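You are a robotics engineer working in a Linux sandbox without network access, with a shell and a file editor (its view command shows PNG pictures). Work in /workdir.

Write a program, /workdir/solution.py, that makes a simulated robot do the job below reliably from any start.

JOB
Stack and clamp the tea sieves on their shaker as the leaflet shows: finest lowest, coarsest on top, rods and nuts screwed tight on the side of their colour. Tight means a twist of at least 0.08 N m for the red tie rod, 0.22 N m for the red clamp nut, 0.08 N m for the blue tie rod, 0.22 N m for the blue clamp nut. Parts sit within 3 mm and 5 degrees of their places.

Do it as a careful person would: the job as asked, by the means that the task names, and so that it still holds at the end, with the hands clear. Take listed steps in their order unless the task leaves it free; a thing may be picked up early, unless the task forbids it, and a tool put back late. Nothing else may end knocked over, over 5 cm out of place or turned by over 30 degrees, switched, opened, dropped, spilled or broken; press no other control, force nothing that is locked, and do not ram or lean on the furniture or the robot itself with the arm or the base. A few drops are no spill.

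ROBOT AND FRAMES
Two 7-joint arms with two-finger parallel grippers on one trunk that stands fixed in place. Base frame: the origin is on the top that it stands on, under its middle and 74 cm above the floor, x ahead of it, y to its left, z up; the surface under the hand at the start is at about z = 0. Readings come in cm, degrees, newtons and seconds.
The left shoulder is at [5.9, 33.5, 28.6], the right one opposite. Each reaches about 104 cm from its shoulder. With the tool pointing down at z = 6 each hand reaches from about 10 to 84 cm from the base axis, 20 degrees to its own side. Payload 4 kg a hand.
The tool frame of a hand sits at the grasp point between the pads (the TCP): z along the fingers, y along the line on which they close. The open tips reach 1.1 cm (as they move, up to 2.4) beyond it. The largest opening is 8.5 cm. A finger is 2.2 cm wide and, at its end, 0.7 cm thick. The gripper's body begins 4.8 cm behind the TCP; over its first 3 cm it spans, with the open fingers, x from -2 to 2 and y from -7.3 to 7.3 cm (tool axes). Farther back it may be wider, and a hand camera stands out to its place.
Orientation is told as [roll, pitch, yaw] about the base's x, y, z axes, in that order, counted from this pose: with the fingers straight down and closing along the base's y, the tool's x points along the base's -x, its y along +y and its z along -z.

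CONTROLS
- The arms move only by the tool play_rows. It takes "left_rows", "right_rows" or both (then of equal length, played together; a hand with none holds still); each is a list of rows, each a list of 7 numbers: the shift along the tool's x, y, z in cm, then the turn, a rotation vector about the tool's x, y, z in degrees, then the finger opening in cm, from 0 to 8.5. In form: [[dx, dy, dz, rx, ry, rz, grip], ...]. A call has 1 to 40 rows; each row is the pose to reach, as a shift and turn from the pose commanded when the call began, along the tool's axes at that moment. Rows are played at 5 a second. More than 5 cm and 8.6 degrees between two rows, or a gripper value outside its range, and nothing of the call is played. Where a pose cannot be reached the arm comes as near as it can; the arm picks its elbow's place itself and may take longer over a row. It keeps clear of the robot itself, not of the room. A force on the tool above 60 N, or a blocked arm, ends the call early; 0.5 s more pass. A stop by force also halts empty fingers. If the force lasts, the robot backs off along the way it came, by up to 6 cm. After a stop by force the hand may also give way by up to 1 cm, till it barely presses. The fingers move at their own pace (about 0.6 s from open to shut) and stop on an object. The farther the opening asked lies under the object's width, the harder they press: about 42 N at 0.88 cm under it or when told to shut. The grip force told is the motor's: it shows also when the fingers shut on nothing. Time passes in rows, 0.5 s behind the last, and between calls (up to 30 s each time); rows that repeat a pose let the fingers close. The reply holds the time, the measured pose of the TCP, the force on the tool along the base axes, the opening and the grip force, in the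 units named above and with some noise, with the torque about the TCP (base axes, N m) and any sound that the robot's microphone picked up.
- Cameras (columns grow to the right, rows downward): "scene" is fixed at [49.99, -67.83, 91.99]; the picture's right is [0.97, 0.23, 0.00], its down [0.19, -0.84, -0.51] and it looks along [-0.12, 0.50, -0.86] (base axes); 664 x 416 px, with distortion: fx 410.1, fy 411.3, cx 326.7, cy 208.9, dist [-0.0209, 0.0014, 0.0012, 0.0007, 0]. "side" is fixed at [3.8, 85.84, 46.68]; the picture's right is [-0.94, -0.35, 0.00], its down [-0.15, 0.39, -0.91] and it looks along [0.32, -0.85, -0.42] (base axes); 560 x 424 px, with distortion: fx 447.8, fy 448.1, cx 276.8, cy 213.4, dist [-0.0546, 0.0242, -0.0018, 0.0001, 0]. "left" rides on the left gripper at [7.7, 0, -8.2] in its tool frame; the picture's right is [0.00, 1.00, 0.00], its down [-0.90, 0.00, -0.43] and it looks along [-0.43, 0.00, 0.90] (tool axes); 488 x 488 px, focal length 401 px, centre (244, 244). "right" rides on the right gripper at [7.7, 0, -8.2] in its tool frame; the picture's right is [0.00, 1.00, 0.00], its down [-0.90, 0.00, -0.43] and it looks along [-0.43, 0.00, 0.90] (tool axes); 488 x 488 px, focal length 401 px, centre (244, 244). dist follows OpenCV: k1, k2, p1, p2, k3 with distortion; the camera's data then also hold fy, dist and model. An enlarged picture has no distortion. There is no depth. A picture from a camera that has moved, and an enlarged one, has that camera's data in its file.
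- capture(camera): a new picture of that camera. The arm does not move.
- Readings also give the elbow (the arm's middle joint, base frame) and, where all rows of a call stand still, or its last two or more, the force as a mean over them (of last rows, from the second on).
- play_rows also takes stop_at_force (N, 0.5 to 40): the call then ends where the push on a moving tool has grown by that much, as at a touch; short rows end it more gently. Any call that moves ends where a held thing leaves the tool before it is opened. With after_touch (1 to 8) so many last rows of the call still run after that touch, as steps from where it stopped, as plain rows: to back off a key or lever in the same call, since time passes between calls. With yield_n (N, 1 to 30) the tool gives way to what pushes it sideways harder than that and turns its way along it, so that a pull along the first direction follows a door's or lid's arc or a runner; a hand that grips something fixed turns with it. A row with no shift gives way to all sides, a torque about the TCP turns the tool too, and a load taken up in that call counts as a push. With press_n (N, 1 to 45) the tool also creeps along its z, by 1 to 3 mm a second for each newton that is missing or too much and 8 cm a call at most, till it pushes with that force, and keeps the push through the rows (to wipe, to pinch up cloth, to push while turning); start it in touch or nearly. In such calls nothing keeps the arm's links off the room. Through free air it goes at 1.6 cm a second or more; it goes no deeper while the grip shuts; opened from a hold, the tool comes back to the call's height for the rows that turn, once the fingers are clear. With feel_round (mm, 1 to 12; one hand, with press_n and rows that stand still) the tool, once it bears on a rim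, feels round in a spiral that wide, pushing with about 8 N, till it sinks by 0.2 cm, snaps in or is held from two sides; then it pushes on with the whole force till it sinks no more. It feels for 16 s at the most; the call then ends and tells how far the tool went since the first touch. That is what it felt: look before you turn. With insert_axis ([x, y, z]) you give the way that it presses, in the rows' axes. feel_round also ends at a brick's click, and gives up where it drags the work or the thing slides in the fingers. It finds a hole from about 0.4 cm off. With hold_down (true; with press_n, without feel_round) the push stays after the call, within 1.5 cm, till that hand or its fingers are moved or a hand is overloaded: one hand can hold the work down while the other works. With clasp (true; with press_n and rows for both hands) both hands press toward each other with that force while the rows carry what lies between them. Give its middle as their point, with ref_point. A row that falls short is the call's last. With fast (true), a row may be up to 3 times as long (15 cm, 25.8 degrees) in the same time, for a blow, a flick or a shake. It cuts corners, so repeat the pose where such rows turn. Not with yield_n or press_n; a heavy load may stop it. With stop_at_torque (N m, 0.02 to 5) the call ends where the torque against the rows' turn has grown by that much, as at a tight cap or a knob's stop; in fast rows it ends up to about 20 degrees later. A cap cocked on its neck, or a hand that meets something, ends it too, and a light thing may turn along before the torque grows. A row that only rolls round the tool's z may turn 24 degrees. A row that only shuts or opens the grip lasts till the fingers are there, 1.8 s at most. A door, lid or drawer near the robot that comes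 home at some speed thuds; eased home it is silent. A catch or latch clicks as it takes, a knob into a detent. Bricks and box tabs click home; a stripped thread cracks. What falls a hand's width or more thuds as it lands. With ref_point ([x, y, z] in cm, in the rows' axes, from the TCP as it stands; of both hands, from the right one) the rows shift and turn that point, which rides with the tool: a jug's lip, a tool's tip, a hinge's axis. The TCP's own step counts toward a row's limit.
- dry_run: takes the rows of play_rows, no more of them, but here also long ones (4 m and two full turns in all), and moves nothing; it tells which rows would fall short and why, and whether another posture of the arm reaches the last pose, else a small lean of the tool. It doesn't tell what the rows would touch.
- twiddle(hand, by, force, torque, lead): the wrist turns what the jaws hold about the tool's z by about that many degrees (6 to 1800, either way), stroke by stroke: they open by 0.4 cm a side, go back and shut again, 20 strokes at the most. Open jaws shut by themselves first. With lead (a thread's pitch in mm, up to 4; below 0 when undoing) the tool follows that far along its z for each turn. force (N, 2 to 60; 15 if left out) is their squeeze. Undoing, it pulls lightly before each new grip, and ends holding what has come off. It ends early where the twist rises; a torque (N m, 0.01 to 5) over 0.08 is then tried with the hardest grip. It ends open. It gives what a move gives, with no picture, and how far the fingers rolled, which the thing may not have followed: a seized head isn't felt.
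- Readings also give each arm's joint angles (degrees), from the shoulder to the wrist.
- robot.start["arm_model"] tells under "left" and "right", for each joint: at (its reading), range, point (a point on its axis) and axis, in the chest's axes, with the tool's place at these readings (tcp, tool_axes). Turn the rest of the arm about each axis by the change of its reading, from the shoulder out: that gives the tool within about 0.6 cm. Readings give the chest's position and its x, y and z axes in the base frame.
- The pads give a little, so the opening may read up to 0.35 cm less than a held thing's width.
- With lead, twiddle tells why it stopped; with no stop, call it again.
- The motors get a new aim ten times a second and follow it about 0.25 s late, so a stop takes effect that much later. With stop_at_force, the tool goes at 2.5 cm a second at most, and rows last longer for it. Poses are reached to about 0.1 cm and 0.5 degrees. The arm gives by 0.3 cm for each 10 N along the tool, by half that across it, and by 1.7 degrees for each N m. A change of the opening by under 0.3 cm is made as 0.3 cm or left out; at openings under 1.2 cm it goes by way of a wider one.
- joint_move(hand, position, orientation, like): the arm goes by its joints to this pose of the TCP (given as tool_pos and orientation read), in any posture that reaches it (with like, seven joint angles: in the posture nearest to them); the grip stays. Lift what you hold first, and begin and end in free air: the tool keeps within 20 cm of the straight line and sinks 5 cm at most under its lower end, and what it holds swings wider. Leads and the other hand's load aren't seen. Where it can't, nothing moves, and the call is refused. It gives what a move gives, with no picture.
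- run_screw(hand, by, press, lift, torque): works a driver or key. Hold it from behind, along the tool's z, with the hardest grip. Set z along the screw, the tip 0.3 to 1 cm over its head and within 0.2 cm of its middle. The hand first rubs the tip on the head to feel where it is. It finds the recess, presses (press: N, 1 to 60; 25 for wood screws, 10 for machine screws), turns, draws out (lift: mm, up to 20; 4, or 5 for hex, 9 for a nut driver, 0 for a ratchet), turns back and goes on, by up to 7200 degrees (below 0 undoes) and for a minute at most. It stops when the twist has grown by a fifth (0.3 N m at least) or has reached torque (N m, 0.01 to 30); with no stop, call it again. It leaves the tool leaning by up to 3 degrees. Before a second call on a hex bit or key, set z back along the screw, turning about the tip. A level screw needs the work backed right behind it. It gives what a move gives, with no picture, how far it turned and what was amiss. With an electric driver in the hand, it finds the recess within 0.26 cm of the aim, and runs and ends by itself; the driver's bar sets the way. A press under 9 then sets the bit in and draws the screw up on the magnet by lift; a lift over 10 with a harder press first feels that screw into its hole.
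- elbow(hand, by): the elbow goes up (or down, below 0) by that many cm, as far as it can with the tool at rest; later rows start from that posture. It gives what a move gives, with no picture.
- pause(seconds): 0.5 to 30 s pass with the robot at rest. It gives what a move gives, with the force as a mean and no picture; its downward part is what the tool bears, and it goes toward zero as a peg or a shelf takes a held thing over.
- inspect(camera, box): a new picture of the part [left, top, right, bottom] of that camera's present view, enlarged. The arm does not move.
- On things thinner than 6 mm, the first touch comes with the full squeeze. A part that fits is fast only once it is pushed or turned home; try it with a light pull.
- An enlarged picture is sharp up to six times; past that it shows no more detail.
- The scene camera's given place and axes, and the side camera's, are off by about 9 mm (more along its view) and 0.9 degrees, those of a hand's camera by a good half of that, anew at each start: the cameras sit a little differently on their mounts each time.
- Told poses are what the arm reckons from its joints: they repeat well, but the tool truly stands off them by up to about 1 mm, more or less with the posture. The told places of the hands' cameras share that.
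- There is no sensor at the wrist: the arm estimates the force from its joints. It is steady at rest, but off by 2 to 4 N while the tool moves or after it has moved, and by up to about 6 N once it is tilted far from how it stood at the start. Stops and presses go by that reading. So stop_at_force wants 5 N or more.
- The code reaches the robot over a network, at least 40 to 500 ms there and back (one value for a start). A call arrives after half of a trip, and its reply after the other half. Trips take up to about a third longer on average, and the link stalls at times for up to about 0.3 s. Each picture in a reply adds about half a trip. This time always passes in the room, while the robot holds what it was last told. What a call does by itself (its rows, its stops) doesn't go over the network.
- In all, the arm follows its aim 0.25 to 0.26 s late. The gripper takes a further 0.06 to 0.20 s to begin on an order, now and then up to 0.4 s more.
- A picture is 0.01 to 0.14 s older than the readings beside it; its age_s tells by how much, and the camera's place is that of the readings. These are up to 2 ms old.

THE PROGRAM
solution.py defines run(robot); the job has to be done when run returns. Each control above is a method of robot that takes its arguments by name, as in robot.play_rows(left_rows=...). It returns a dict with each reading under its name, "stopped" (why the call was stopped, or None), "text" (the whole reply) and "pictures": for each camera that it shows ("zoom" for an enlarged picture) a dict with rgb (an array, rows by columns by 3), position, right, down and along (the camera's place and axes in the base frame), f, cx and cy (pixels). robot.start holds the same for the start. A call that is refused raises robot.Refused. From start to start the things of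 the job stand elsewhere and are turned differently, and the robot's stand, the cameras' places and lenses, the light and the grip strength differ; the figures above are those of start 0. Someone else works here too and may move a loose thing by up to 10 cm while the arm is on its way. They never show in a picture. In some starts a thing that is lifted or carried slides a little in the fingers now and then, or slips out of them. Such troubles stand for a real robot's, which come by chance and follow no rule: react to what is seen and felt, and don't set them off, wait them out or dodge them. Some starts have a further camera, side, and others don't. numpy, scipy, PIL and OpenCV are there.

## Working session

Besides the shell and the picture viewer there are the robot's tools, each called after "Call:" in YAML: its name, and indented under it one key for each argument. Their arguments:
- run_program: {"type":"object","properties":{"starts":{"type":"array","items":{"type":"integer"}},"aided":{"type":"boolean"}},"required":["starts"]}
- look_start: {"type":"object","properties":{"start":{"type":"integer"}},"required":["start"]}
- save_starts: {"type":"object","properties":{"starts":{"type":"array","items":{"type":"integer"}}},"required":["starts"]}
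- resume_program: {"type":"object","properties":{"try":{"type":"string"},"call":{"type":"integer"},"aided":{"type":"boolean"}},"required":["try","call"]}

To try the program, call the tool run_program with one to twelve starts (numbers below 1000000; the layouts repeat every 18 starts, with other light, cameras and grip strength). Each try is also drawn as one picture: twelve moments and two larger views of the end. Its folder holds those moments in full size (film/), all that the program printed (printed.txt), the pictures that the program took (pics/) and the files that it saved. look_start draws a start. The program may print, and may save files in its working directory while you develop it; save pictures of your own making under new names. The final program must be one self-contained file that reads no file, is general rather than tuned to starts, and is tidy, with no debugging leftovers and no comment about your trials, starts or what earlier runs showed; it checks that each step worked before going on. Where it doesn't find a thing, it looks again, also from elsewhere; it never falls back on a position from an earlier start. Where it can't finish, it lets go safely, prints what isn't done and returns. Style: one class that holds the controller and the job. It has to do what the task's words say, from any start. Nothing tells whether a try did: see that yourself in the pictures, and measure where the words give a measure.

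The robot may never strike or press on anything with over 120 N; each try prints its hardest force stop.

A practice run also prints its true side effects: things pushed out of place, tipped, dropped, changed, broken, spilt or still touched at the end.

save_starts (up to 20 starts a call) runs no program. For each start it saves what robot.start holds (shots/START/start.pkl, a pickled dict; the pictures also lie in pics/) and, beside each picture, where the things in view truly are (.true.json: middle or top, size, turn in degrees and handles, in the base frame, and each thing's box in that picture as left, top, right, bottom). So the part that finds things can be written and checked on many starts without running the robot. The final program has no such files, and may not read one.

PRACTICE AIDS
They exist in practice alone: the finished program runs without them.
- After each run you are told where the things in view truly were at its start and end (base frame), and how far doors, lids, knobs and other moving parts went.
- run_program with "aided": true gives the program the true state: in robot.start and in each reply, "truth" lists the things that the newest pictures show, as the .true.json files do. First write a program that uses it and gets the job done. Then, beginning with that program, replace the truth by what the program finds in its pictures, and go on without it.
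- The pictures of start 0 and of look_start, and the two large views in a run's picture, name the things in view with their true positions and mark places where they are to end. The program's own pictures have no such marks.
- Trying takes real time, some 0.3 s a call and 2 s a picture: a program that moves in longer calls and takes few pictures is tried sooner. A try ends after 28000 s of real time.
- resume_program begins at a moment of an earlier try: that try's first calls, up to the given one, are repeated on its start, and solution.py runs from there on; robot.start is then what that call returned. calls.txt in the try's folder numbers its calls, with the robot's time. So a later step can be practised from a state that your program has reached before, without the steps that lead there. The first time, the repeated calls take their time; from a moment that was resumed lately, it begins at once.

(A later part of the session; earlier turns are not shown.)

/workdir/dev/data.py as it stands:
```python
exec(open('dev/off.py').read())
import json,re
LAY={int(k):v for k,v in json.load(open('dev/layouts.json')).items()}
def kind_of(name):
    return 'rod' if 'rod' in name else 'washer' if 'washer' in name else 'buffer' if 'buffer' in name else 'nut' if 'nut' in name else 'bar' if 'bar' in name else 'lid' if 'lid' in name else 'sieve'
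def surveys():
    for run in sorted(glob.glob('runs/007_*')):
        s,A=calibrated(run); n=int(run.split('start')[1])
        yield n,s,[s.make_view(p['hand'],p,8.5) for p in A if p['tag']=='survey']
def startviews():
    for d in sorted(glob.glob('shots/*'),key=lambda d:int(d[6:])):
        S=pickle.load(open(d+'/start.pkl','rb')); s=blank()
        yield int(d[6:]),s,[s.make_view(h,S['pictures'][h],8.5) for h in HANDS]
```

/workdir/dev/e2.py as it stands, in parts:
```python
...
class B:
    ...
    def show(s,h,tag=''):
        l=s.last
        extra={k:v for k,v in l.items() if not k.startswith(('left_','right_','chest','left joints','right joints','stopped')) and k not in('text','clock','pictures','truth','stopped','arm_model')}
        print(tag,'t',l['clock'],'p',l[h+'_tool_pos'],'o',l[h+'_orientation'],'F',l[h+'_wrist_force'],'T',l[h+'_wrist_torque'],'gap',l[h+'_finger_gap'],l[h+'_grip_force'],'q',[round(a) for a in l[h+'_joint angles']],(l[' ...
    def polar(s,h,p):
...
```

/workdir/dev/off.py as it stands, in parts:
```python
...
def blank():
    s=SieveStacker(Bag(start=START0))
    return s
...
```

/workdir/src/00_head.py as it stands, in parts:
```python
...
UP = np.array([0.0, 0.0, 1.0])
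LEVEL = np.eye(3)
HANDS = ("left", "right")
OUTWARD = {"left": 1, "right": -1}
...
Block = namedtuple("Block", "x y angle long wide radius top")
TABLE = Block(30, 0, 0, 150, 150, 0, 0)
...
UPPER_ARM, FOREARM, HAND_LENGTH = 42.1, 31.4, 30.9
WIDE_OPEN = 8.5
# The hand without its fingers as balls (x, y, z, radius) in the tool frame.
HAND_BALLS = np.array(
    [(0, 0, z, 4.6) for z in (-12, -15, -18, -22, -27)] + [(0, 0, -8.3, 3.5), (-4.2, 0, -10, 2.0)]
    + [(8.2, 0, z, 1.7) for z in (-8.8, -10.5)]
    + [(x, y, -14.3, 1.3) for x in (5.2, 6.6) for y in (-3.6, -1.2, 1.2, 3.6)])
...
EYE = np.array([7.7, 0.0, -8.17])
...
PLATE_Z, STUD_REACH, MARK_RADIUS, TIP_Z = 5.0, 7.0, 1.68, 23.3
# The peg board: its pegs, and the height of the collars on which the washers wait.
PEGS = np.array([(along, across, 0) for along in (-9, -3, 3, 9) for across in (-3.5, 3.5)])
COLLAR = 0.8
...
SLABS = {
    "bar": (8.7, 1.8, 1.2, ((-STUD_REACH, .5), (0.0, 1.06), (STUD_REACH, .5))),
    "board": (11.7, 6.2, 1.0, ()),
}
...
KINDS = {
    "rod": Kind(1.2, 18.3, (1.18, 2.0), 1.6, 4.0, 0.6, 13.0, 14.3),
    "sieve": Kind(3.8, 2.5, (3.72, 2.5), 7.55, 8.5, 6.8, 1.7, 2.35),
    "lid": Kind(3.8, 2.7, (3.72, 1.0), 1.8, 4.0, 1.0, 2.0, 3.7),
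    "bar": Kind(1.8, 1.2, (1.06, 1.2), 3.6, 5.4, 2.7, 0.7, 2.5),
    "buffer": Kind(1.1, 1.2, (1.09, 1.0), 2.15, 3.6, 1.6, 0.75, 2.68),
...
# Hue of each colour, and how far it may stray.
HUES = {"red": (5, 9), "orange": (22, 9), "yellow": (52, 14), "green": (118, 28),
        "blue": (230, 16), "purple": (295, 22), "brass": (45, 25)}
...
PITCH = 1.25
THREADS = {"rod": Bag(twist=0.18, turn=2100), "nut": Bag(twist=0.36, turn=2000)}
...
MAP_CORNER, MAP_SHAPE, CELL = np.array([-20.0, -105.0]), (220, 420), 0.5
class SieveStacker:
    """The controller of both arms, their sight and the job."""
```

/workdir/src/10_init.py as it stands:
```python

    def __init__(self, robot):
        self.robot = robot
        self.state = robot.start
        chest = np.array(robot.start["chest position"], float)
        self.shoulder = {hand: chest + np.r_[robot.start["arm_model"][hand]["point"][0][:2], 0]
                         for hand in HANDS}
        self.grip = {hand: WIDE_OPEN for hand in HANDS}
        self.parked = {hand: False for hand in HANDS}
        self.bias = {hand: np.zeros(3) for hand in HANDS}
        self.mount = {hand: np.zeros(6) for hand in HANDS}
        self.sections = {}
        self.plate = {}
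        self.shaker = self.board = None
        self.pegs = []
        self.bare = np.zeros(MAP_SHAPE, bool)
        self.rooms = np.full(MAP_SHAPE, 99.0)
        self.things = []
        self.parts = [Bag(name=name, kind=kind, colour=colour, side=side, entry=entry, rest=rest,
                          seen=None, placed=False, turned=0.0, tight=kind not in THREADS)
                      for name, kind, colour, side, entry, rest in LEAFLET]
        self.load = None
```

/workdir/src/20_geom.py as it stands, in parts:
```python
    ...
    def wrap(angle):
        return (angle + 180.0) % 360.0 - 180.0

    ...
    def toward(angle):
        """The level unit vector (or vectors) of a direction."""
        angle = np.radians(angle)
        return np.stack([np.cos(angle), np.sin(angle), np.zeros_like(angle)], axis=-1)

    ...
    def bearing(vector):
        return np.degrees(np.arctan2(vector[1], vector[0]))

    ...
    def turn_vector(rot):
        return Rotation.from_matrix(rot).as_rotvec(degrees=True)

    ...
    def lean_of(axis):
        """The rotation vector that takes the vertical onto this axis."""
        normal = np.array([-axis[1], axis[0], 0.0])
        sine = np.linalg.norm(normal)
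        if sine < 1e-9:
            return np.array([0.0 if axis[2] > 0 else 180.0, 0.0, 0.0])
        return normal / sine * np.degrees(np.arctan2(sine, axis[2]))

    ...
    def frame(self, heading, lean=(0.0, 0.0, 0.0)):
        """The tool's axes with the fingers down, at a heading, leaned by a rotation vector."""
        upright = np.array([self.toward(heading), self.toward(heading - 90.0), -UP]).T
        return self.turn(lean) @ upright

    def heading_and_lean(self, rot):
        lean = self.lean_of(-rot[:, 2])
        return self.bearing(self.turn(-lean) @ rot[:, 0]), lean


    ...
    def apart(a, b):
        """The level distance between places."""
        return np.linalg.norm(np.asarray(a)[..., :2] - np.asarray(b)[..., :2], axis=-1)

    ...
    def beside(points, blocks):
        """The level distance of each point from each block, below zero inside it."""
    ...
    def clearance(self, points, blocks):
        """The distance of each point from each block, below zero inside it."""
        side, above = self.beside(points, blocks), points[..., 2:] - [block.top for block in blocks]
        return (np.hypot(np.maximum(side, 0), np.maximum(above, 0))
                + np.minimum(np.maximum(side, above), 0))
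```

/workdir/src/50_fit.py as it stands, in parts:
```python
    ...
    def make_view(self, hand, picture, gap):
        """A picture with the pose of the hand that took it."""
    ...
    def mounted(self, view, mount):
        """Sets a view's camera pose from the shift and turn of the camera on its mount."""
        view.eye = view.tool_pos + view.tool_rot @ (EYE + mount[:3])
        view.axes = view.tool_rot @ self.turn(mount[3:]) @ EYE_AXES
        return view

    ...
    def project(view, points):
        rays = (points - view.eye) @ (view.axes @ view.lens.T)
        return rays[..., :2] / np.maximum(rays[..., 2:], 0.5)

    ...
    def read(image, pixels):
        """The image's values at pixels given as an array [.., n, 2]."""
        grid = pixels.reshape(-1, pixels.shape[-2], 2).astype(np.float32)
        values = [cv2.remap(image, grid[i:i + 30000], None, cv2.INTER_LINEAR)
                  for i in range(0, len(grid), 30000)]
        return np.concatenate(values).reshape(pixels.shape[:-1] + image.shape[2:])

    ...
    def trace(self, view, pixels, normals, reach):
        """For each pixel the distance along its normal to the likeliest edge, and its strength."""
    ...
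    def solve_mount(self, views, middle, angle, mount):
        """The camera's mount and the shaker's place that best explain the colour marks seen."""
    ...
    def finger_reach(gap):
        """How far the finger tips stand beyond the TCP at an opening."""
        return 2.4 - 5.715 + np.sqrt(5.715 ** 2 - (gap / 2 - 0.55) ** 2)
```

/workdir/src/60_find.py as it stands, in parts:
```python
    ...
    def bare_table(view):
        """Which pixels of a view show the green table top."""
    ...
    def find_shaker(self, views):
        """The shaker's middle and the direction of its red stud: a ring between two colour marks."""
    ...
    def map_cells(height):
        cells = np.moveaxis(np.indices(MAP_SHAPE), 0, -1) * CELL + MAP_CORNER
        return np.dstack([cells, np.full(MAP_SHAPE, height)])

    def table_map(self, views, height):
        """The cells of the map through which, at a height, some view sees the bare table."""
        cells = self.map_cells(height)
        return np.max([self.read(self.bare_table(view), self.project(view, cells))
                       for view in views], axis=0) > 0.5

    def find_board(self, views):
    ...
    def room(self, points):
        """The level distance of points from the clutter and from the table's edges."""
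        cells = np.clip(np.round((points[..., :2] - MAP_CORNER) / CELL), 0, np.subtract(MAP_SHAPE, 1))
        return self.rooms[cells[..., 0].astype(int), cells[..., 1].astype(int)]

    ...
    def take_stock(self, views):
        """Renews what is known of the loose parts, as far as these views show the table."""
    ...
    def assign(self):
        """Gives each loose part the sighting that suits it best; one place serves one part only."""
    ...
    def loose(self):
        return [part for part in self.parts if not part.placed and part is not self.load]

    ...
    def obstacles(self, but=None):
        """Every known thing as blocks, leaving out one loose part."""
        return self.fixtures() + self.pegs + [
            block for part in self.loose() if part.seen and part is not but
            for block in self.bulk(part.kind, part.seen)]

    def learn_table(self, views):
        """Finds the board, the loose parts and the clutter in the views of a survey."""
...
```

View /workdir/dev/m.png

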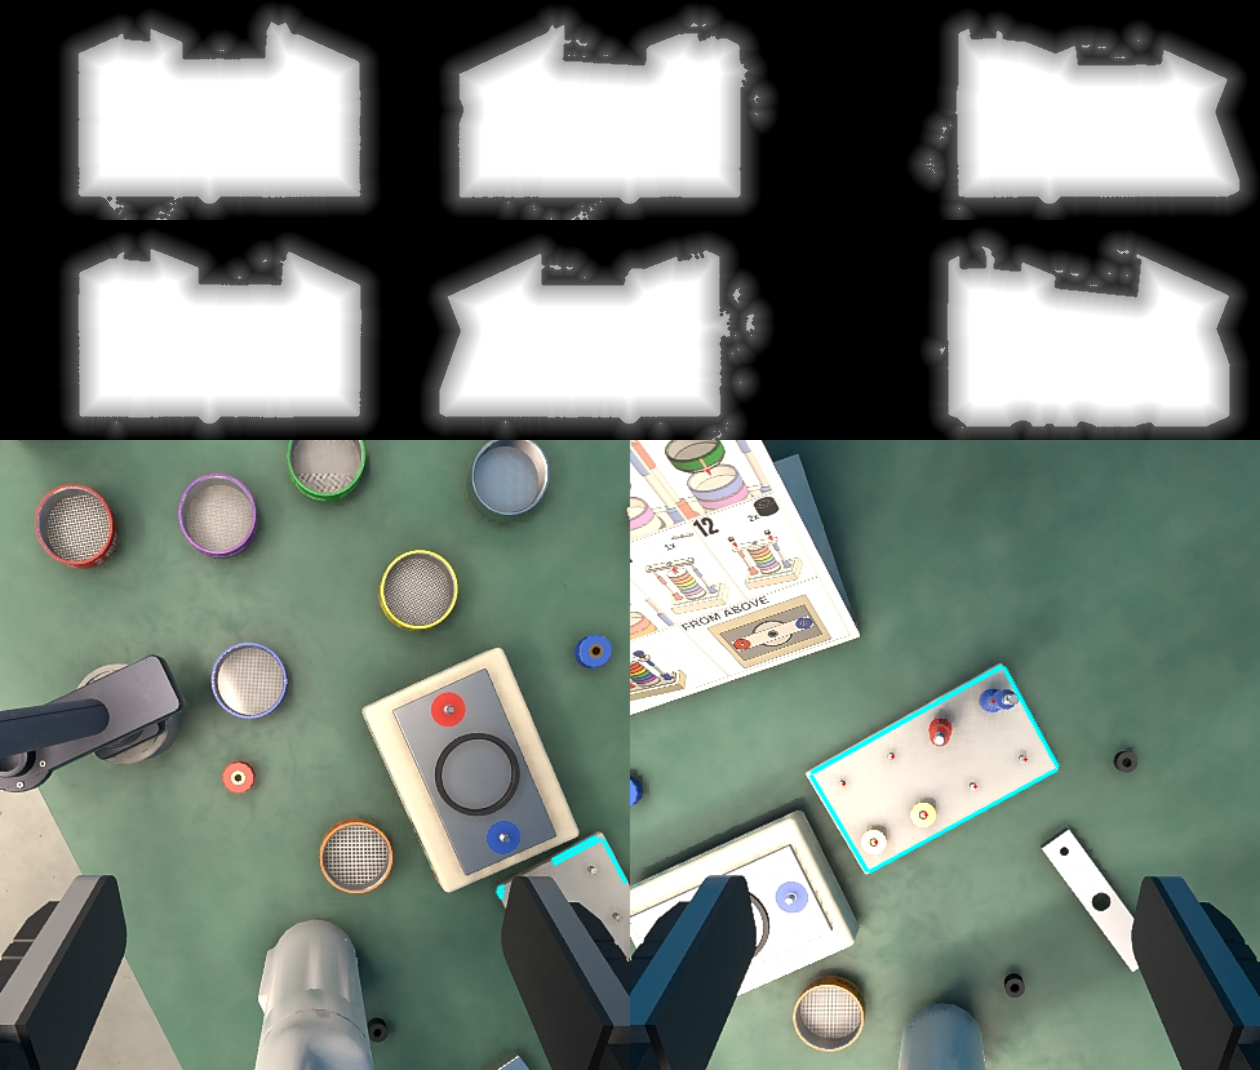

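```bash
cd /workdir; python3 - <<'E'
t=open('/workdir/src/60_find.py').read()
t=t.replace('''        return np.max([self.read(self.bare_table(view), self.project(view, cells))
                       for view in views], axis=0) > 0.5
''','''        green = np.max([self.read(self.bare_table(view), self.project(view, cells))
                        for view in views], axis=0) > 0.5
        return ndimage.binary_propagation(CELL * ndimage.distance_transform_edt(green) > 4, mask=green)
''')
open('/workdir/src/60_find.py','w').write(t)
t=open('/workdir/src/00_head.py').read()
t=t.replace('"orange": (22, 9), "yellow": (52, 14)','"orange": (25, 10), "yellow": (54, 13)').replace("(11.7, 6.2, 1.0, ())","(12.0, 6.5, 1.0, ())")
open('/workdir/src/00_head.py','w').write(t)
E
python3 dev/t.py | grep -v '^redrod' | grep -v ==
cat > src/30_move.py <<'E'

    # ------------------------------------------------------------------ moving

    def call(self, control, **arguments):
        """Runs a control and keeps its readings. Any setback is raised as a RuntimeError."""
        try:
            reply = getattr(self.robot, control)(**arguments)
        except self.robot.Refused as refusal:
            raise RuntimeError(f"{control} was refused: {refusal}") from refusal
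        if "left_tool_pos" in reply:
            self.state = reply
            if self.load and not self.holds(self.load.hand, self.load.kind):
                part, self.load = self.load, None
                raise RuntimeError(f"the {part.name} has left the fingers")
        return reply

    def pose(self, hand):
        rot = Rotation.from_euler("xyz", self.state[hand + "_orientation"], degrees=True).as_matrix()
        return self.state[hand + "_tool_pos"] + self.bias[hand], rot @ self.frame(180.0)

    def gap(self, hand):
        return self.state[hand + "_finger_gap"]

    def holds(self, hand, kind):
        size = KINDS[kind]
        return (size.squeeze + 0.15 < self.gap(hand) < size.width + 0.45
                and self.state[hand + "_grip_force"] > 4)

    def play(self, hand, poses, **options):
        """Plays a list of poses as rows; tells why it was stopped, if it was."""
        self.parked[hand] = False
        for first in range(0, len(poses), 40):
            here, axes = self.pose(hand)
            rows = [np.r_[(pos - here) @ axes, self.turn_vector(axes.T @ rot), self.grip[hand]].tolist()
                    for pos, rot in poses[first:first + 40]]
            stopped = self.call("play_rows", **{hand + "_rows": rows}, **options)["stopped"]
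            if stopped:
                return stopped
        return None

    def follow(self, hand, corners, step=3.0, **options):
        """Moves a hand in straight lines through these poses, by so many cm a row."""
        poses = [self.pose(hand)]
        for pos, rot in corners:
            here, axes = poses[-1]
            swing = self.turn_vector(rot @ axes.T)
            count = 1 + int(max(np.linalg.norm(pos - here) / step, np.linalg.norm(swing) / 8))
            poses += [(here + share * (pos - here), self.turn(share * swing) @ axes)
                      for share in np.arange(1, count + 1) / count]
        return self.play(hand, poses[1:], **options)

    def go(self, hand, corners, step=3.0, **options):
        """Follows poses through free air and checks that the hand got to the last."""
        stopped = self.follow(hand, corners, step, **options)
        (pos, rot), (here, axes) = corners[-1], self.pose(hand)
        if np.linalg.norm(pos - here) > 1.0 or np.linalg.norm(self.turn_vector(rot @ axes.T)) > 3:
            raise RuntimeError(f"the {hand} hand did not get to its place ({stopped})")

    def shift(self, hand, offset, step=3.0, **options):
        here, axes = self.pose(hand)
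        return self.follow(hand, [(here + offset, axes)], step, **options)

    def set_grip(self, hand, opening):
        self.grip[hand] = opening
        self.play(hand, [self.pose(hand)] * 2)

    def azimuth(self, hand, pos):
        return self.bearing(pos - self.shoulder[hand])

    def polar(self, hand, pos, rot):
        """A pose as radius, azimuth, height, wrist roll and lean, seen from the arm's base."""
        azimuth = self.azimuth(hand, pos)
        heading, lean = self.heading_and_lean(rot)
        return np.r_[self.apart(pos, self.shoulder[hand]), azimuth, pos[2],
                     self.wrap(heading - azimuth), lean @ self.turn(azimuth * UP)]

    def from_polar(self, hand, radius, azimuth, height, roll, *lean):
        pos = np.r_[self.shoulder[hand][:2], height] + radius * self.toward(azimuth)
        return pos, self.frame(azimuth + roll, self.turn(azimuth * UP) @ lean)

    def route(self, hand, pos, rot):
        """The poses that take a hand round its base to a place, over whatever is in the way."""
        start, end = self.polar(hand, *self.pose(hand)), self.polar(hand, pos, rot)
        rolled = -OUTWARD[hand] * self.state[hand + "_joint angles"][6]
        if abs(start[3]) > 120 and abs(rolled) > 120:
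            start[3] = rolled + self.wrap(start[3] - rolled)
        change = end - start
        count = 2 + int(max(np.hypot(change[0], np.radians(change[1]) * max(start[0], end[0])) / 2.4,
                            (abs(change[1] + change[3]) + np.linalg.norm(change[4:])) / 7))
        shares = np.linspace(0, 1, count)
        path = start + shares[:, None] * change
        chord = 1 - 4 * shares * (1 - shares) * (1 - np.cos(np.radians(change[1] / 2)))
        path[:, 0] = np.maximum(path[:, 0] * chord, np.minimum(path[:, 0], 30))
        balls = self.hand_balls(self.grip[hand])
        if self.load:
            balls = np.r_[balls, self.load_balls()]
        points = np.array([place + balls[:, :3] @ axes.T
                           for place, axes in (self.from_polar(hand, *values) for values in path)])
        blocks = [block for block in self.obstacles() if block.top < 50]
        near = self.beside(points, blocks) < balls[:, 3:] + 2.0
        tops = np.maximum((near * [block.top for block in blocks]).max(-1),
                          np.where(self.room(points) < balls[:, 3] - 1, CLUTTER_HEIGHT, 3.0))
        needed = path[:, 2] + (tops + 1.7 + balls[:, 3] - points[..., 2]).max(1)
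        heights = np.maximum(ndimage.maximum_filter1d(needed, 3),
                             min(start[2], end[2]) if self.load else path[:, 2])
        path[:, 2] = np.minimum(np.maximum.accumulate(heights),
                                np.maximum.accumulate(heights[::-1])[::-1])
        for values in path:
            while values[2] > max(start[2], end[2]) and self.stretch(hand, *self.from_polar(hand, *values)) > 72:
                values[2] -= 0.5
        return [self.from_polar(hand, *values) for values in path] + [(pos, rot)]

    def travel(self, hand, pos, rot):
        """Takes a hand to a pose, once the other arm is out of the way."""
        self.park(HANDS[hand == HANDS[0]])
        self.go(hand, self.route(hand, pos, rot))

    def park(self, hand):
        if not self.parked[hand]:
            self.go(hand, self.route(hand, *self.from_polar(hand, 30, 65 * OUTWARD[hand], 42, 0, 0, 0, 0)))
            self.parked[hand] = True
E
cat > src/40_plan.py <<'E'

    # ------------------------------------------------------------------ choosing poses

    def hand_balls(self, gap):
        """The hand with its fingers at an opening, as balls in the tool frame."""
        half, tip = gap / 2, self.finger_reach(gap)
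        finger = ([(x, half + 0.37, tip - 0.37, 0.4) for x in (-0.75, 0, 0.75)]
                  + [(x, half + out, tip - back, out) for x in (-0.45, 0.45)
                     for out, back in ((0.6, 1.3), (0.75, 2.4), (0.8, 3.5))]
                  + [(0, half + 1.2, tip - 5.6, 2.0), (0, max(half + 1.1, 4.4), tip - 7.4, 2.0),
                     (0, 5.2, -8.2, 2.0)])
        return np.r_[HAND_BALLS, finger, np.multiply(finger, (1, -1, 1, 1))]

    def load_balls(self):
        """The part in the hand as balls in the tool frame."""
        part, size = self.load, KINDS[self.load.kind]
        if part.kind == "rod":
            spine = np.outer(np.arange(1.0, 12.0, 2.0), UP)
        elif part.kind == "bar":
            spine = np.array([(x, y, 1) for x in range(-8, 9, 2) for y in (-0.8, 0.8)])
        else:
            spine = (size.radius - 1) * self.toward(np.arange(0.0, 360.0, 45.0)) + UP
        return np.c_[part.held.pos + spine @ part.held.rot.T, np.full(len(spine), 1.1)]

    def stretch(self, hand, pos, rot):
        """The distance from the shoulder to the wrist."""
        return np.linalg.norm(pos - HAND_LENGTH * rot[..., 2] - self.shoulder[hand], axis=-1)

    def reaches(self, hand, pos, rot):
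        """Which poses the arm takes up, elbow up, without nearing the end of a joint's range."""
        wrist = pos - HAND_LENGTH * rot[..., 2] - self.shoulder[hand]
        span, out = np.linalg.norm(wrist, axis=-1), np.linalg.norm(wrist[..., :2], axis=-1)
        fold = (FOREARM ** 2 + span ** 2 - UPPER_ARM ** 2) / (2 * FOREARM * span)
        slope = np.arctan2(wrist[..., 2], out) - np.arccos(np.clip(fold, -1, 1))
        straightness = (np.cos(slope) * (wrist[..., :2] * rot[..., :2, 2]).sum(-1) / out
                        + np.sin(slope) * rot[..., 2, 2])
        return (span > 25.6) & (span < 70.5) & (out > 14) & (straightness > -0.35)

    def judge(self, hand, stations, rots, gap, blocks):
        """The cost of each way along which a hand may come down, and its least clearance.

        stations holds the places along each way; a way that is out of reach costs infinity.
        """
        balls = self.hand_balls(gap)
        points = stations[:, :, None] + (balls[:, :3] @ rots.transpose(0, 2, 1))[:, None]
        blocks = [block for block, far in zip(blocks, self.beside(stations[0, 0], blocks)) if far < 25]
        gaps = (self.clearance(points, blocks + [TABLE]) - balls[:, 3:]).min((1, 2))
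        cost = (10 * np.maximum(0.3 - gaps, 0) + 0.5 * np.maximum(2 - gaps, 0)).sum(1)
        cost += 0.5 * np.maximum(4 - (self.room(points) - balls[:, 3]).min((1, 2)), 0)
        out = stations[:, 0] - HAND_LENGTH * rots[:, :, 2] - self.shoulder[hand]
        roll = abs(self.wrap(self.bearing(rots[:, :, 1].T) + 90 - self.bearing(out.T)))
        sideways = abs((rots[:, :, 2] * self.toward(self.bearing(out.T) + 90)).sum(1))
        cost += 0.003 * roll + 0.02 * abs(self.apart(out, UP) - 42) + 100 * sideways / self.apart(out, UP)
        possible = self.reaches(hand, stations, rots[:, None]).all(1) & (roll < 140)
        return np.where(possible, cost, np.inf), gaps.min(1)

    def grasp_pose(self, part, heading, pitch):
        """The tool's pose on a part, pitched about the closing line, with the tips off the ground."""
        size, seen = KINDS[part.kind], part.seen
        rot = self.frame(heading, self.lean_of(seen.rot[:, 2])) @ self.turn((0, pitch, 0))
        pos = seen.pos + size.waist * seen.rot[:, 2] - (size.tcp - size.waist) * rot[:, 2]
        lowest = (pos[2] + self.finger_reach(size.width) * rot[2, 2] - 1.1 * abs(rot[2, 0])
                  - (size.opening / 2 + 0.7) * abs(rot[2, 1]))
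        ground = seen.pos[2] + size.ring[1] if part.kind == "lid" else seen.ground
        return pos + max(0.0, ground + 0.18 - lowest) * UP, rot

    @staticmethod
    def stations(part, pos, rot):
        """The places on the way up from a grasp: on the part, just off it, clear of it, far off."""
        clear = 8.5 if part.kind == "rod" else 4.5
        return np.array([pos + min(rise, 1.5) * UP - max(rise - 1.5, 0) * rot[:, 2]
                         for rise in (0, 1.5, clear, 13)])

    def plan_grasp(self, part, hands=HANDS):
        """The best hand, heading and pitch with which to take a part."""
        headings = np.arange(0.0, 360.0, 9.0)
        if part.kind == "bar":
            headings = self.bearing(part.seen.rot[:, 0]) + np.array([0.0, 180.0])
        ways = [(heading, pitch) for heading in headings for pitch in PITCHES]
        poses = [self.grasp_pose(part, *way) for way in ways]
        stations = np.array([self.stations(part, *pose) for pose in poses])
        rots = np.array([rot for _, rot in poses])
        plans = []
        for hand in hands:
            costs, gaps = self.judge(hand, stations, rots, KINDS[part.kind].opening, self.obstacles(part))
            detour = 0 if self.serves(hand, part) else 4
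            for (heading, pitch), cost, gap, rot in zip(ways, costs, gaps, rots):
                cost += max(detour, 1.5 * (pitch != 0)) + 0.05 * abs(pitch) + 0.02 * self.tilt(-rot)
                cost += sum(3 for tried, axes in part.failed_grasps
                            if tried == hand and np.trace(axes.T @ rot) > 2.8)
                plans.append(Bag(hand=hand, heading=heading, pitch=pitch, cost=cost, gap=gap))
        best = min(plans, key=lambda plan: plan.cost)
        if best.cost == np.inf:
            raise RuntimeError(f"the {part.name} is out of reach")
        return best

    def serves(self, hand, part):
        """Whether a hand that holds a part upright can bring it over its seat."""
        over = np.r_[self.axis(hand, part.side)[:2], KINDS[part.kind].tcp + 2.5]
        return self.reaches(hand, over + (part.entry if part.kind == "rod" else TIP_Z) * UP, self.frame(0.0))

    def carrying_pose(self, target, heading):
        """The tool's pose that holds the load upright at a target pose."""
        held, rot = self.load.held, self.frame(heading)
        rot = self.turn(-self.lean_of(rot @ held.rot[:, 2])) @ rot
        if self.load.kind == "bar":
            askew = self.bearing(target.rot[:, 0]) - self.bearing(rot @ held.rot[:, 0])
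            rot = self.turn(self.wrap(2 * askew) / 2 * UP) @ rot
        return target.pos - rot @ held.pos, rot

    def plan_release(self, target, headings, rise):
        """The best heading at which to bring the load down from a height onto a target, or None."""
        poses = [self.carrying_pose(target, heading) for heading in headings]
        stations = np.array([pos + np.outer(np.linspace(0, rise, 2 + int(rise)), UP) for pos, _ in poses])
        costs, gaps = self.judge(self.load.hand, stations, np.array([rot for _, rot in poses]),
                                 KINDS[self.load.kind].opening, self.obstacles())
        costs[gaps < -0.05] = np.inf
        return headings[costs.argmin()] if costs.min() < np.inf else None

    def free_places(self, part):
        """Clear places on the table from which a part can go to its seat, the handiest first."""
        places = self.map_cells(0.0)[::4, ::4].reshape(-1, 3)
        extent = SLABS["bar"][0] if part.kind == "bar" else KINDS[part.kind].radius
        space = np.minimum(self.beside(places, self.obstacles()).min(-1), self.room(places) - 6) - extent
        handy = np.zeros(len(places), bool)
        for hand in HANDS:
            handy |= self.serves(hand, part) & (abs(self.apart(places, self.shoulder[hand]) - 44) < 16)
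        costs = (self.apart(places, self.pose(part.hand)[0]) + 0.5 * self.apart(places, self.shaker)
                 + 8 * np.maximum(7 - space, 0))
        return [places[i] for i in np.argsort(costs) if handy[i] and space[i] > 2]
E
cat > src/70_look.py <<'E'

    # ------------------------------------------------------------------ looking

    def look(self, hand, point=None, half=None):
        """A picture from a hand at rest: the whole view, or so many cm round a point, enlarged."""
        self.call("pause", seconds=0.5)
        pos, rot = self.pose(hand)
        if point is None:
            picture = self.call("capture", camera=hand)["pictures"][hand]
        else:
            whole = self.make_view(hand, self.robot.start["pictures"][hand], 0.0)
            whole.tool_pos, whole.tool_rot = pos, rot
            self.mounted(whole, self.mount[hand])
            side = len(whole.rgb)
            depth = max((point - whole.eye) @ whole.axes[:, 2], 1.0)
            reach = int(np.clip(whole.lens[0, 0] * half / depth, side / 11, side / 2))
            middle = np.clip(self.project(whole, point), reach, side - reach).astype(int)
            box = np.r_[middle - reach, middle + reach].tolist()
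            picture = self.call("inspect", camera=hand, box=box)["pictures"]["zoom"]
        view = self.make_view(hand, picture, self.gap(hand))
        self.bias[hand] = self.bias[hand] + view.tool_pos - pos
        return view

    def look_at(self, hand, kind, pose, margin):
        """A picture that a part at this pose fills, but for a margin."""
        if kind in ("rod", "bar"):
            return self.look(hand)
        size = KINDS[kind]
        return self.look(hand, pose.pos + size.height / 2 * pose.rot[:, 2], 1.1 * size.radius + margin)

    def survey(self):
        """Pictures of the whole table from above, each time from somewhat different places."""
        views = []
        turn, farther = ((0, 0), (20, 9), (-20, -5))[self.surveys % 3]
        self.surveys += 1
        for hand in sorted(HANDS, key=self.parked.get):
            self.grip[hand] = WIDE_OPEN
            for azimuth, radius in ((-65, 22), (-22, 32), (25, 32), (70, 24)):
                self.travel(hand, *self.from_polar(hand, radius + farther, (azimuth + turn) * OUTWARD[hand],
                                                   45.5, 0, 0, -20, 0))
                views.append(self.look(hand))
        return views

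    def calibrate(self, hand, middle, angle):
        """Measures how a camera sits on its hand, and the shaker, from views of the colour marks."""
        azimuth = self.azimuth(hand, middle)
        views = []
        for spread in (110, 70, 130):
            for roll, height, along in ((-1, 30, 4), (-1, 17, 0), (0, 17, 0), (1, 17, 0), (1, 30, -4),
                                        (0, 30, 0)):
                for tilt in range(0, 45, 3):
                    lean = self.turn(tilt * self.toward(azimuth - 90))
                    pos = middle + lean @ ((height - PLATE_Z) * UP + along * self.toward(angle))
                    rot = lean @ self.frame(azimuth + roll * spread)
                    if self.stretch(hand, pos, rot) < 68:
                        break
                self.travel(hand, pos, rot)
                views.append(self.look(hand))
            solved = self.solve_mount(views, middle, angle, self.mount[hand])
            if solved.marks > 7 and solved.spread < 0.04:
                self.mount[hand], self.plate[hand] = solved.mount, (solved.middle, solved.angle)
                return
        raise RuntimeError(f"the {hand} camera cannot make out the shaker's colour marks")

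    def measure(self, view, kind, pose, grounds, span):
        """The pose of a part that lies near a given one: level on one of these heights, or leaning."""
        spin = 4 if kind == "bar" else 0.01
        free = self.fit(view, kind, [(pose.pos, pose.rot)], span, (3, 3, 1, 8, 8, spin))
        if free.share < 0.55 and kind not in ("rod", "bar"):
            leans = [self.turn(tilt * self.toward(angle)) for tilt in (20, 42) for angle in range(0, 360, 45)]
            guesses = [(np.r_[pose.pos[:2], grounds[0] + KINDS[kind].radius * np.hypot(*rot[:2, 2])], rot)
                       for rot in leans]
            leaning = self.fit(view, kind, guesses, span + 0.6, (3, 3, 1, 12, 12, spin), keep=5)
            free = max(free, leaning, key=lambda found: found.share)
        height = min(grounds, key=lambda ground: abs(ground - free.pos[2]))
        upright = self.turn(-self.lean_of(free.rot[:, 2])) @ free.rot
        level = self.fit(view, kind, [(np.r_[free.pos[:2], height], upright)], 0.6,
                         (3, 3, .06, .3, .3, spin))
        return level if level.share > 0.85 * free.share - 0.02 else free

    def locate(self, hand, part, span):
        """Measures a loose part closely; tells whether it is still there."""
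        seen = part.seen
        view = self.look_at(hand, part.kind, seen, span + 0.5)
        grounds = [seen.ground] + [seen.ground + COLLAR] * (part.kind == "washer")
        found = self.measure(view, part.kind, seen, grounds, span)
        if found.share < 0.3:
            return False
        seen.pos, seen.rot = found.pos, found.rot
        return True

    def measure_load(self):
        """Measures how the load sits in the fingers; it can slide along the pads and turn on them."""
        part, upright = self.load, self.frame(0.0)
        view = self.look_at(part.hand, part.kind, self.load_pose(), 0.9)
        view.tool_pos, view.tool_rot = np.zeros(3), upright
        self.mounted(view, self.mount[part.hand])
        pos, rot = upright @ part.held.pos, upright @ part.held.rot
        spin = 1 if part.kind == "bar" else 0.01
        found = self.fit(view, part.kind, [(pos, rot)], 0.3, (.5, .3, .2, 1, 3, spin))
        if found.share < max(0.5, 0.85 * part.held.share):
            waist = pos + KINDS[part.kind].waist * rot[:, 2]
            swings = [self.turn((0, pitch, 0)) for pitch in (0, -4, 4, -9, 9, -16, 16, -28, 28)]
            guesses = [(waist + swing @ (pos - waist) - drop * UP, swing @ rot)
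                       for swing in swings for drop in (0, 0.6)]
            slid = self.fit(view, part.kind, guesses, 1.2, (1, .3, 1, 1, 8, spin), keep=5)
            found = max(found, slid, key=lambda pose: pose.share)
        if found.share > 0.25:
            part.held = Bag(pos=found.pos @ upright, rot=upright.T @ found.rot, share=found.share)
        return found.share > 0.25

    def load_pose(self):
        pos, rot = self.pose(self.load.hand)
        return Bag(pos=pos + rot @ self.load.held.pos, rot=rot @ self.load.held.rot)

    def measure_tip(self, hand, side, pos, rot):
        """A rod's tip as seen from straight above, by a hand that is about to come down at pos."""
        tip = np.r_[self.axis(hand, side)[:2], TIP_Z]
        over = np.r_[(tip - rot @ EYE)[:2], pos[2]]
        if not self.reaches(hand, over, rot):
            return tip
        self.travel(hand, over, rot)
        found = self.fit(self.look(hand, tip, 1.2), "tip", [(tip, LEVEL)], 0.3, (1, 1, .1, .01, .01, .01))
        return found.pos if found.share > 0.4 and self.apart(found.pos, tip) < 0.35 else tip
E
cat > src/80_job.py <<'E'

    # ------------------------------------------------------------------ handling parts

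    def search(self, part, near=None):
        """Looks for a part: first round a place, if one is given, and then all over the table."""
        if near is not None:
            hand = min(HANDS, key=lambda hand: abs(self.apart(near, self.shoulder[hand]) - 40))
            radius = np.clip(self.apart(near, self.shoulder[hand]), 22, 52)
            self.grip[hand] = WIDE_OPEN
            for roll in (0, 100, -100):
                self.travel(hand, *self.from_polar(hand, radius, self.azimuth(hand, near), 34, roll, 0, 0, 0))
                self.take_stock([self.look(hand)])
                if part.seen:
                    return
        for _ in range(3):
            self.learn_table(self.survey())
            if part.seen:
                return
        raise LookupError(f"the {part.name} is nowhere to be seen")

    def approach(self, part):
        """Brings a hand over a part, wherever that lies by now; gives the plan for taking it."""
        last_place = None
        for _ in range(10):
            if not part.seen:
                self.search(part, last_place)
            last_place = part.seen.pos
            plan = self.plan_grasp(part)
            hand, (pos, rot) = plan.hand, self.grasp_pose(part, plan.heading, plan.pitch)
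            self.grip[hand] = WIDE_OPEN
            self.travel(hand, self.stations(part, pos, rot)[3], rot)
            self.take_stock([self.look(hand)])
            if not part.seen or self.apart(part.seen.pos, last_place) > 3:
                continue
            if not self.locate(hand, part, 0.8):
                self.forget(part.seen.pos)
                continue
            return self.plan_grasp(part)
        raise LookupError(f"the {part.name} cannot be made out")

    def forget(self, place):
        """Drops the sightings at a place."""
        self.things = [thing for thing in self.things if self.apart(thing.pos, place) > 1.5]
        self.assign()

    def neighbour_in_the_way(self, part, plan):
        """The loose part, if any, that leans on this one or leaves the fingers no room."""
        bulk = self.bulk(part.kind, part.seen)
        others = [(self.beside(other.seen.pos, bulk).min() - KINDS[other.kind].radius, other)
                  for other in self.loose() if other.seen and other is not part]
        for distance, other in sorted(others, key=lambda pair: pair[0]):
            smaller = KINDS[other.kind].radius < KINDS[part.kind].radius
            if (smaller and distance < -0.15) or (plan.gap < -0.15 and distance < 2.5):
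                return other
        return None

    def pick_up(self, part, make_room=True):
        """Takes a part and lifts it clear; first moves aside what would be in the way."""
        size = KINDS[part.kind]
        for _ in range(6):
            plan = self.approach(part)
            neighbour = self.neighbour_in_the_way(part, plan) if make_room else None
            if neighbour:
                self.pick_up(neighbour, make_room=False)
                self.set_aside()
                continue
            hand, (pos, rot) = plan.hand, self.grasp_pose(part, plan.heading, plan.pitch)
            self.grip[hand] = size.opening
            stations = self.stations(part, pos, rot)
            self.travel(hand, stations[3], rot)
            self.go(hand, [(stations[2], rot)], 2.0)
            if self.locate(hand, part, 0.5) and self.grasp(part, plan):
                return
        raise RuntimeError(f"the fingers find no hold on the {part.name}")

    def grasp(self, part, plan):
        """Comes down round a part that has just been measured, grips and lifts; tells if it holds."""
        hand, size = plan.hand, KINDS[part.kind]
        pos, rot = self.grasp_pose(part, plan.heading, plan.pitch)
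        _, off, clear, far = self.stations(part, pos, rot)
        self.go(hand, [(clear, rot)])
        stopped = self.follow(hand, [(off, rot), (pos, rot)], 0.4, stop_at_force=8)
        if stopped and self.pose(hand)[0][2] > pos[2] + 0.25:
            self.follow(hand, [(pos, rot)], 0.2, stop_at_force=8)
        if np.linalg.norm(self.pose(hand)[0] - pos) < 0.35:
            self.set_grip(hand, size.squeeze)
            if self.holds(hand, part.kind):
                here, axes = self.pose(hand)
                seen = part.seen
                part.held = Bag(pos=(seen.pos - here) @ axes * (1, 0, 1), rot=axes.T @ seen.rot, share=0.0)
                part.hand, part.seen, part.failed_grasps, self.load = hand, None, [], part
                self.forget(seen.pos)
                self.shift(hand, off - pos, 0.4)
                self.shift(hand, clear - off, 1.5)
                return True
            self.set_grip(hand, size.opening)
        part.failed_grasps.append((hand, rot))
        self.go(hand, [(clear, rot), (far, rot)], 1.5)
        return False

    def release(self):
        """Lets go of the load and draws the hand back until it is clear of it."""
        part, pose = self.load, self.load_pose()
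        self.load = None
        self.set_grip(part.hand, KINDS[part.kind].opening)
        self.withdraw(part.hand, part)
        return pose

    def withdraw(self, hand, part):
        pos, rot = self.pose(hand)
        self.go(hand, [(place, rot) for place in self.stations(part, pos, rot)[1:3]], 1.5)

    def lower(self, height, force):
        """Lowers the load until it bears or is a little under a height; gives how far over that it is."""
        self.shift(self.load.hand, (height - 0.45 - self.load_pose().pos[2]) * UP, 0.2, stop_at_force=force)
        return self.load_pose().pos[2] - height

    def set_aside(self):
        """Stands the load on a free place of the table, from where it can be taken squarely."""
        part = self.load
        self.measure_load()
        for place in self.free_places(part)[:400:4]:
            azimuth = self.azimuth(part.hand, place)
            target = Bag(pos=place, rot=self.turn(azimuth * UP))
            headings = azimuth + np.arange(0.0, 360.0, 180.0 if part.kind == "bar" else 20.0)
            heading = self.plan_release(Bag(pos=place + 0.5 * UP, rot=target.rot), headings, 6)
            if heading is not None:
                pos, rot = self.carrying_pose(target, heading)
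                self.travel(part.hand, pos + 3 * UP, rot)
                self.measure_load()
                pos, rot = self.carrying_pose(target, heading)
                self.go(part.hand, [(pos + 1.2 * UP, rot)], 1.0)
                self.lower(0.0, 7)
                pose = self.release()
                self.things.append(Bag(kind=part.kind, colour=part.colour, score=1.0, ground=0.0,
                                       pos=pose.pos * (1, 1, 0), rot=target.rot))
                part.seen = self.things[-1]
                return
        raise LookupError(f"there is no room to put the {part.name} down")

    def line_up(self, target, heading):
        """Corrects the hand until the load, as it really sits in the fingers, is at a target pose."""
        hand = self.load.hand
        for _ in range(4):
            pose, (pos, rot) = self.load_pose(), self.carrying_pose(target, heading)
            here, axes = self.pose(hand)
            askew = self.turn_vector(rot @ axes.T) * (1, 1, 3 if self.load.kind == "bar" else 0.5)
            if np.linalg.norm(askew) > 1.0:
                self.go(hand, [(pos, rot)], 1.5)
            elif self.apart(pose.pos, target.pos) > 0.04 or abs(pos[2] - here[2]) > 0.3:
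                self.go(hand, [(here + target.pos - pose.pos, axes)], 1.5)
            else:
                return
            self.call("pause", seconds=0.5)

    def seat_heading(self, seat):
        """The heading at which the load can go down on its seat as it is held now, or None."""
        part = self.load
        turns = {"sieve": BETWEEN_RODS, "lid": BETWEEN_RODS, "bar": (0, 180)}.get(part.kind, range(0, 360, 15))
        top = part.entry if part.kind == "rod" else TIP_Z
        if self.tilt(-part.held.rot) > 28:
            return None
        return self.plan_release(seat, self.plate[part.hand][1] + np.array(turns), top + 2.5 - part.rest)

    def put_on(self):
        """Brings the load onto its seat and lets go; tells False if it has to be taken anew first."""
        part, hand = self.load, self.load.hand
        seat = self.seat(hand, part)
        heading = self.seat_heading(seat)
        if heading is None:
            return False

        def over(height):
            return Bag(pos=np.r_[seat.pos[:2], height], rot=seat.rot)

        high = over((part.entry if part.kind == "rod" else TIP_Z) + 2.0)
        if part.entry == TIP_Z and part.side:
            seat.pos[:2] = high.pos[:2] = self.measure_tip(hand, part.side, *self.carrying_pose(high, heading))[:2]
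        self.travel(hand, *self.carrying_pose(high, heading))
        for attempt in range(4):
            for height in (part.entry + 1.5, part.entry + 0.6):
                if not self.measure_load() or self.seat_heading(seat) is None:
                    return False
                self.line_up(over(self.load_pose().pos[2]), heading)
                self.line_up(over(height), heading)
            left = self.lower(part.rest, 6)
            if left > 0.2:
                left = self.lower(part.rest, 8)
            if left > 0.2 and attempt:
                axis = (-UP @ self.pose(hand)[1]).tolist()
                self.play(hand, [self.pose(hand)] * 10, press_n=10, feel_round=3, insert_axis=axis)
                left = self.lower(part.rest, 6)
            if abs(left) > 0.2 and self.measure_load():
                left = self.load_pose().pos[2] - part.rest
            if left < 0.25:
                self.release()
                return True
            self.shift(hand, (part.entry + 1.5 - self.load_pose().pos[2]) * UP, 0.5)
        return False

    def seated(self, hand, part):
        """Whether a picture shows a part on its seat; None if it does not show the part at all."""
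        seat = self.seat(hand, part)
        seat.pos[2] -= part.turned / 360 * PITCH / 10
        view = self.look_at(hand, part.kind, seat, 1.2)
        found = self.measure(view, part.kind, seat, [seat.pos[2]], 0.6)
        if found.share < 0.35:
            return None
        return (self.apart(found.pos, seat.pos) < 0.3 and abs(found.pos[2] - seat.pos[2]) < 0.35
                and self.tilt(found.rot) < 5)

    def screw(self, part, turn):
        """Turns a rod or nut on by up to so many degrees; it is tight once it resists at once."""
        hand = min(HANDS, key=lambda hand: abs(self.apart(part.seen.pos, self.shoulder[hand]) - 36))
        size, thread = KINDS[part.kind], THREADS[part.kind]
        rot = self.frame(self.azimuth(hand, part.seen.pos))

        def grip_place():
            sunk = min(part.turned, thread.turn + 300) / 360 * PITCH / 10
            return self.seat(hand, part).pos + (size.tcp - sunk) * UP

        self.grip[hand] = size.opening
        self.travel(hand, self.stations(part, grip_place(), rot)[2], rot)
        self.go(hand, [(grip_place(), rot)], 0.5, stop_at_force=12)
        end, part.tight, resisted = part.turned + turn, False, False
        for _ in range(12):
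            reply = self.call("twiddle", hand=hand, by=float(np.clip(end - part.turned, 90, 1800)),
                              force=15, torque=thread.twist, lead=PITCH)
            part.turned += reply["fingers rolled"]
            resists = "torque asked" in (reply["stopped"] or "")
            part.tight, resisted = resists and resisted and reply["fingers rolled"] < 25, resists
            if part.tight or (part.turned > end - 10 and not resists):
                break
            self.go(hand, self.unwinding(hand, grip_place()))
        self.set_grip(hand, size.opening)
        self.withdraw(hand, part)
        return hand

    def unwinding(self, hand, pos):
        """Poses that set a hand upright at a place and roll its wrist back to the middle."""
        heading, _ = self.heading_and_lean(self.pose(hand)[1])
        rolled = -OUTWARD[hand] * self.state[hand + "_joint angles"][6]
        return [(pos, self.frame(heading - share * rolled)) for share in (0, 0.5, 1)]

    # ------------------------------------------------------------------ the job

    def prepare(self):
        """Looks the table over, finds the shaker and calibrates both hand cameras on it."""
        for hand in HANDS:
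            radius, azimuth, _, *rest = self.polar(hand, *self.pose(hand))
            self.go(hand, [self.from_polar(hand, min(radius, 36), azimuth, 42, *rest)])
        for _ in range(3):
            views = self.survey()
            middle, angle = self.find_shaker(views)
            if middle is not None:
                break
        else:
            raise LookupError("the shaker is nowhere to be seen")
        for hand in sorted(HANDS, key=self.parked.get):
            self.calibrate(hand, middle, angle)
            middle, angle = self.plate[hand]
        self.shaker = Block(*middle[:2], angle, *SHAKER_SIZE, 0, PLATE_Z)
        self.learn_table([self.mounted(view, self.mount[view.hand]) for view in views])

    def install(self, part):
        """Fetches a part and puts it on its seat, starting over after any setback."""
        for _ in range(10):
            try:
                self.pick_up(part)
                if not self.put_on():
                    self.set_aside()
                    continue
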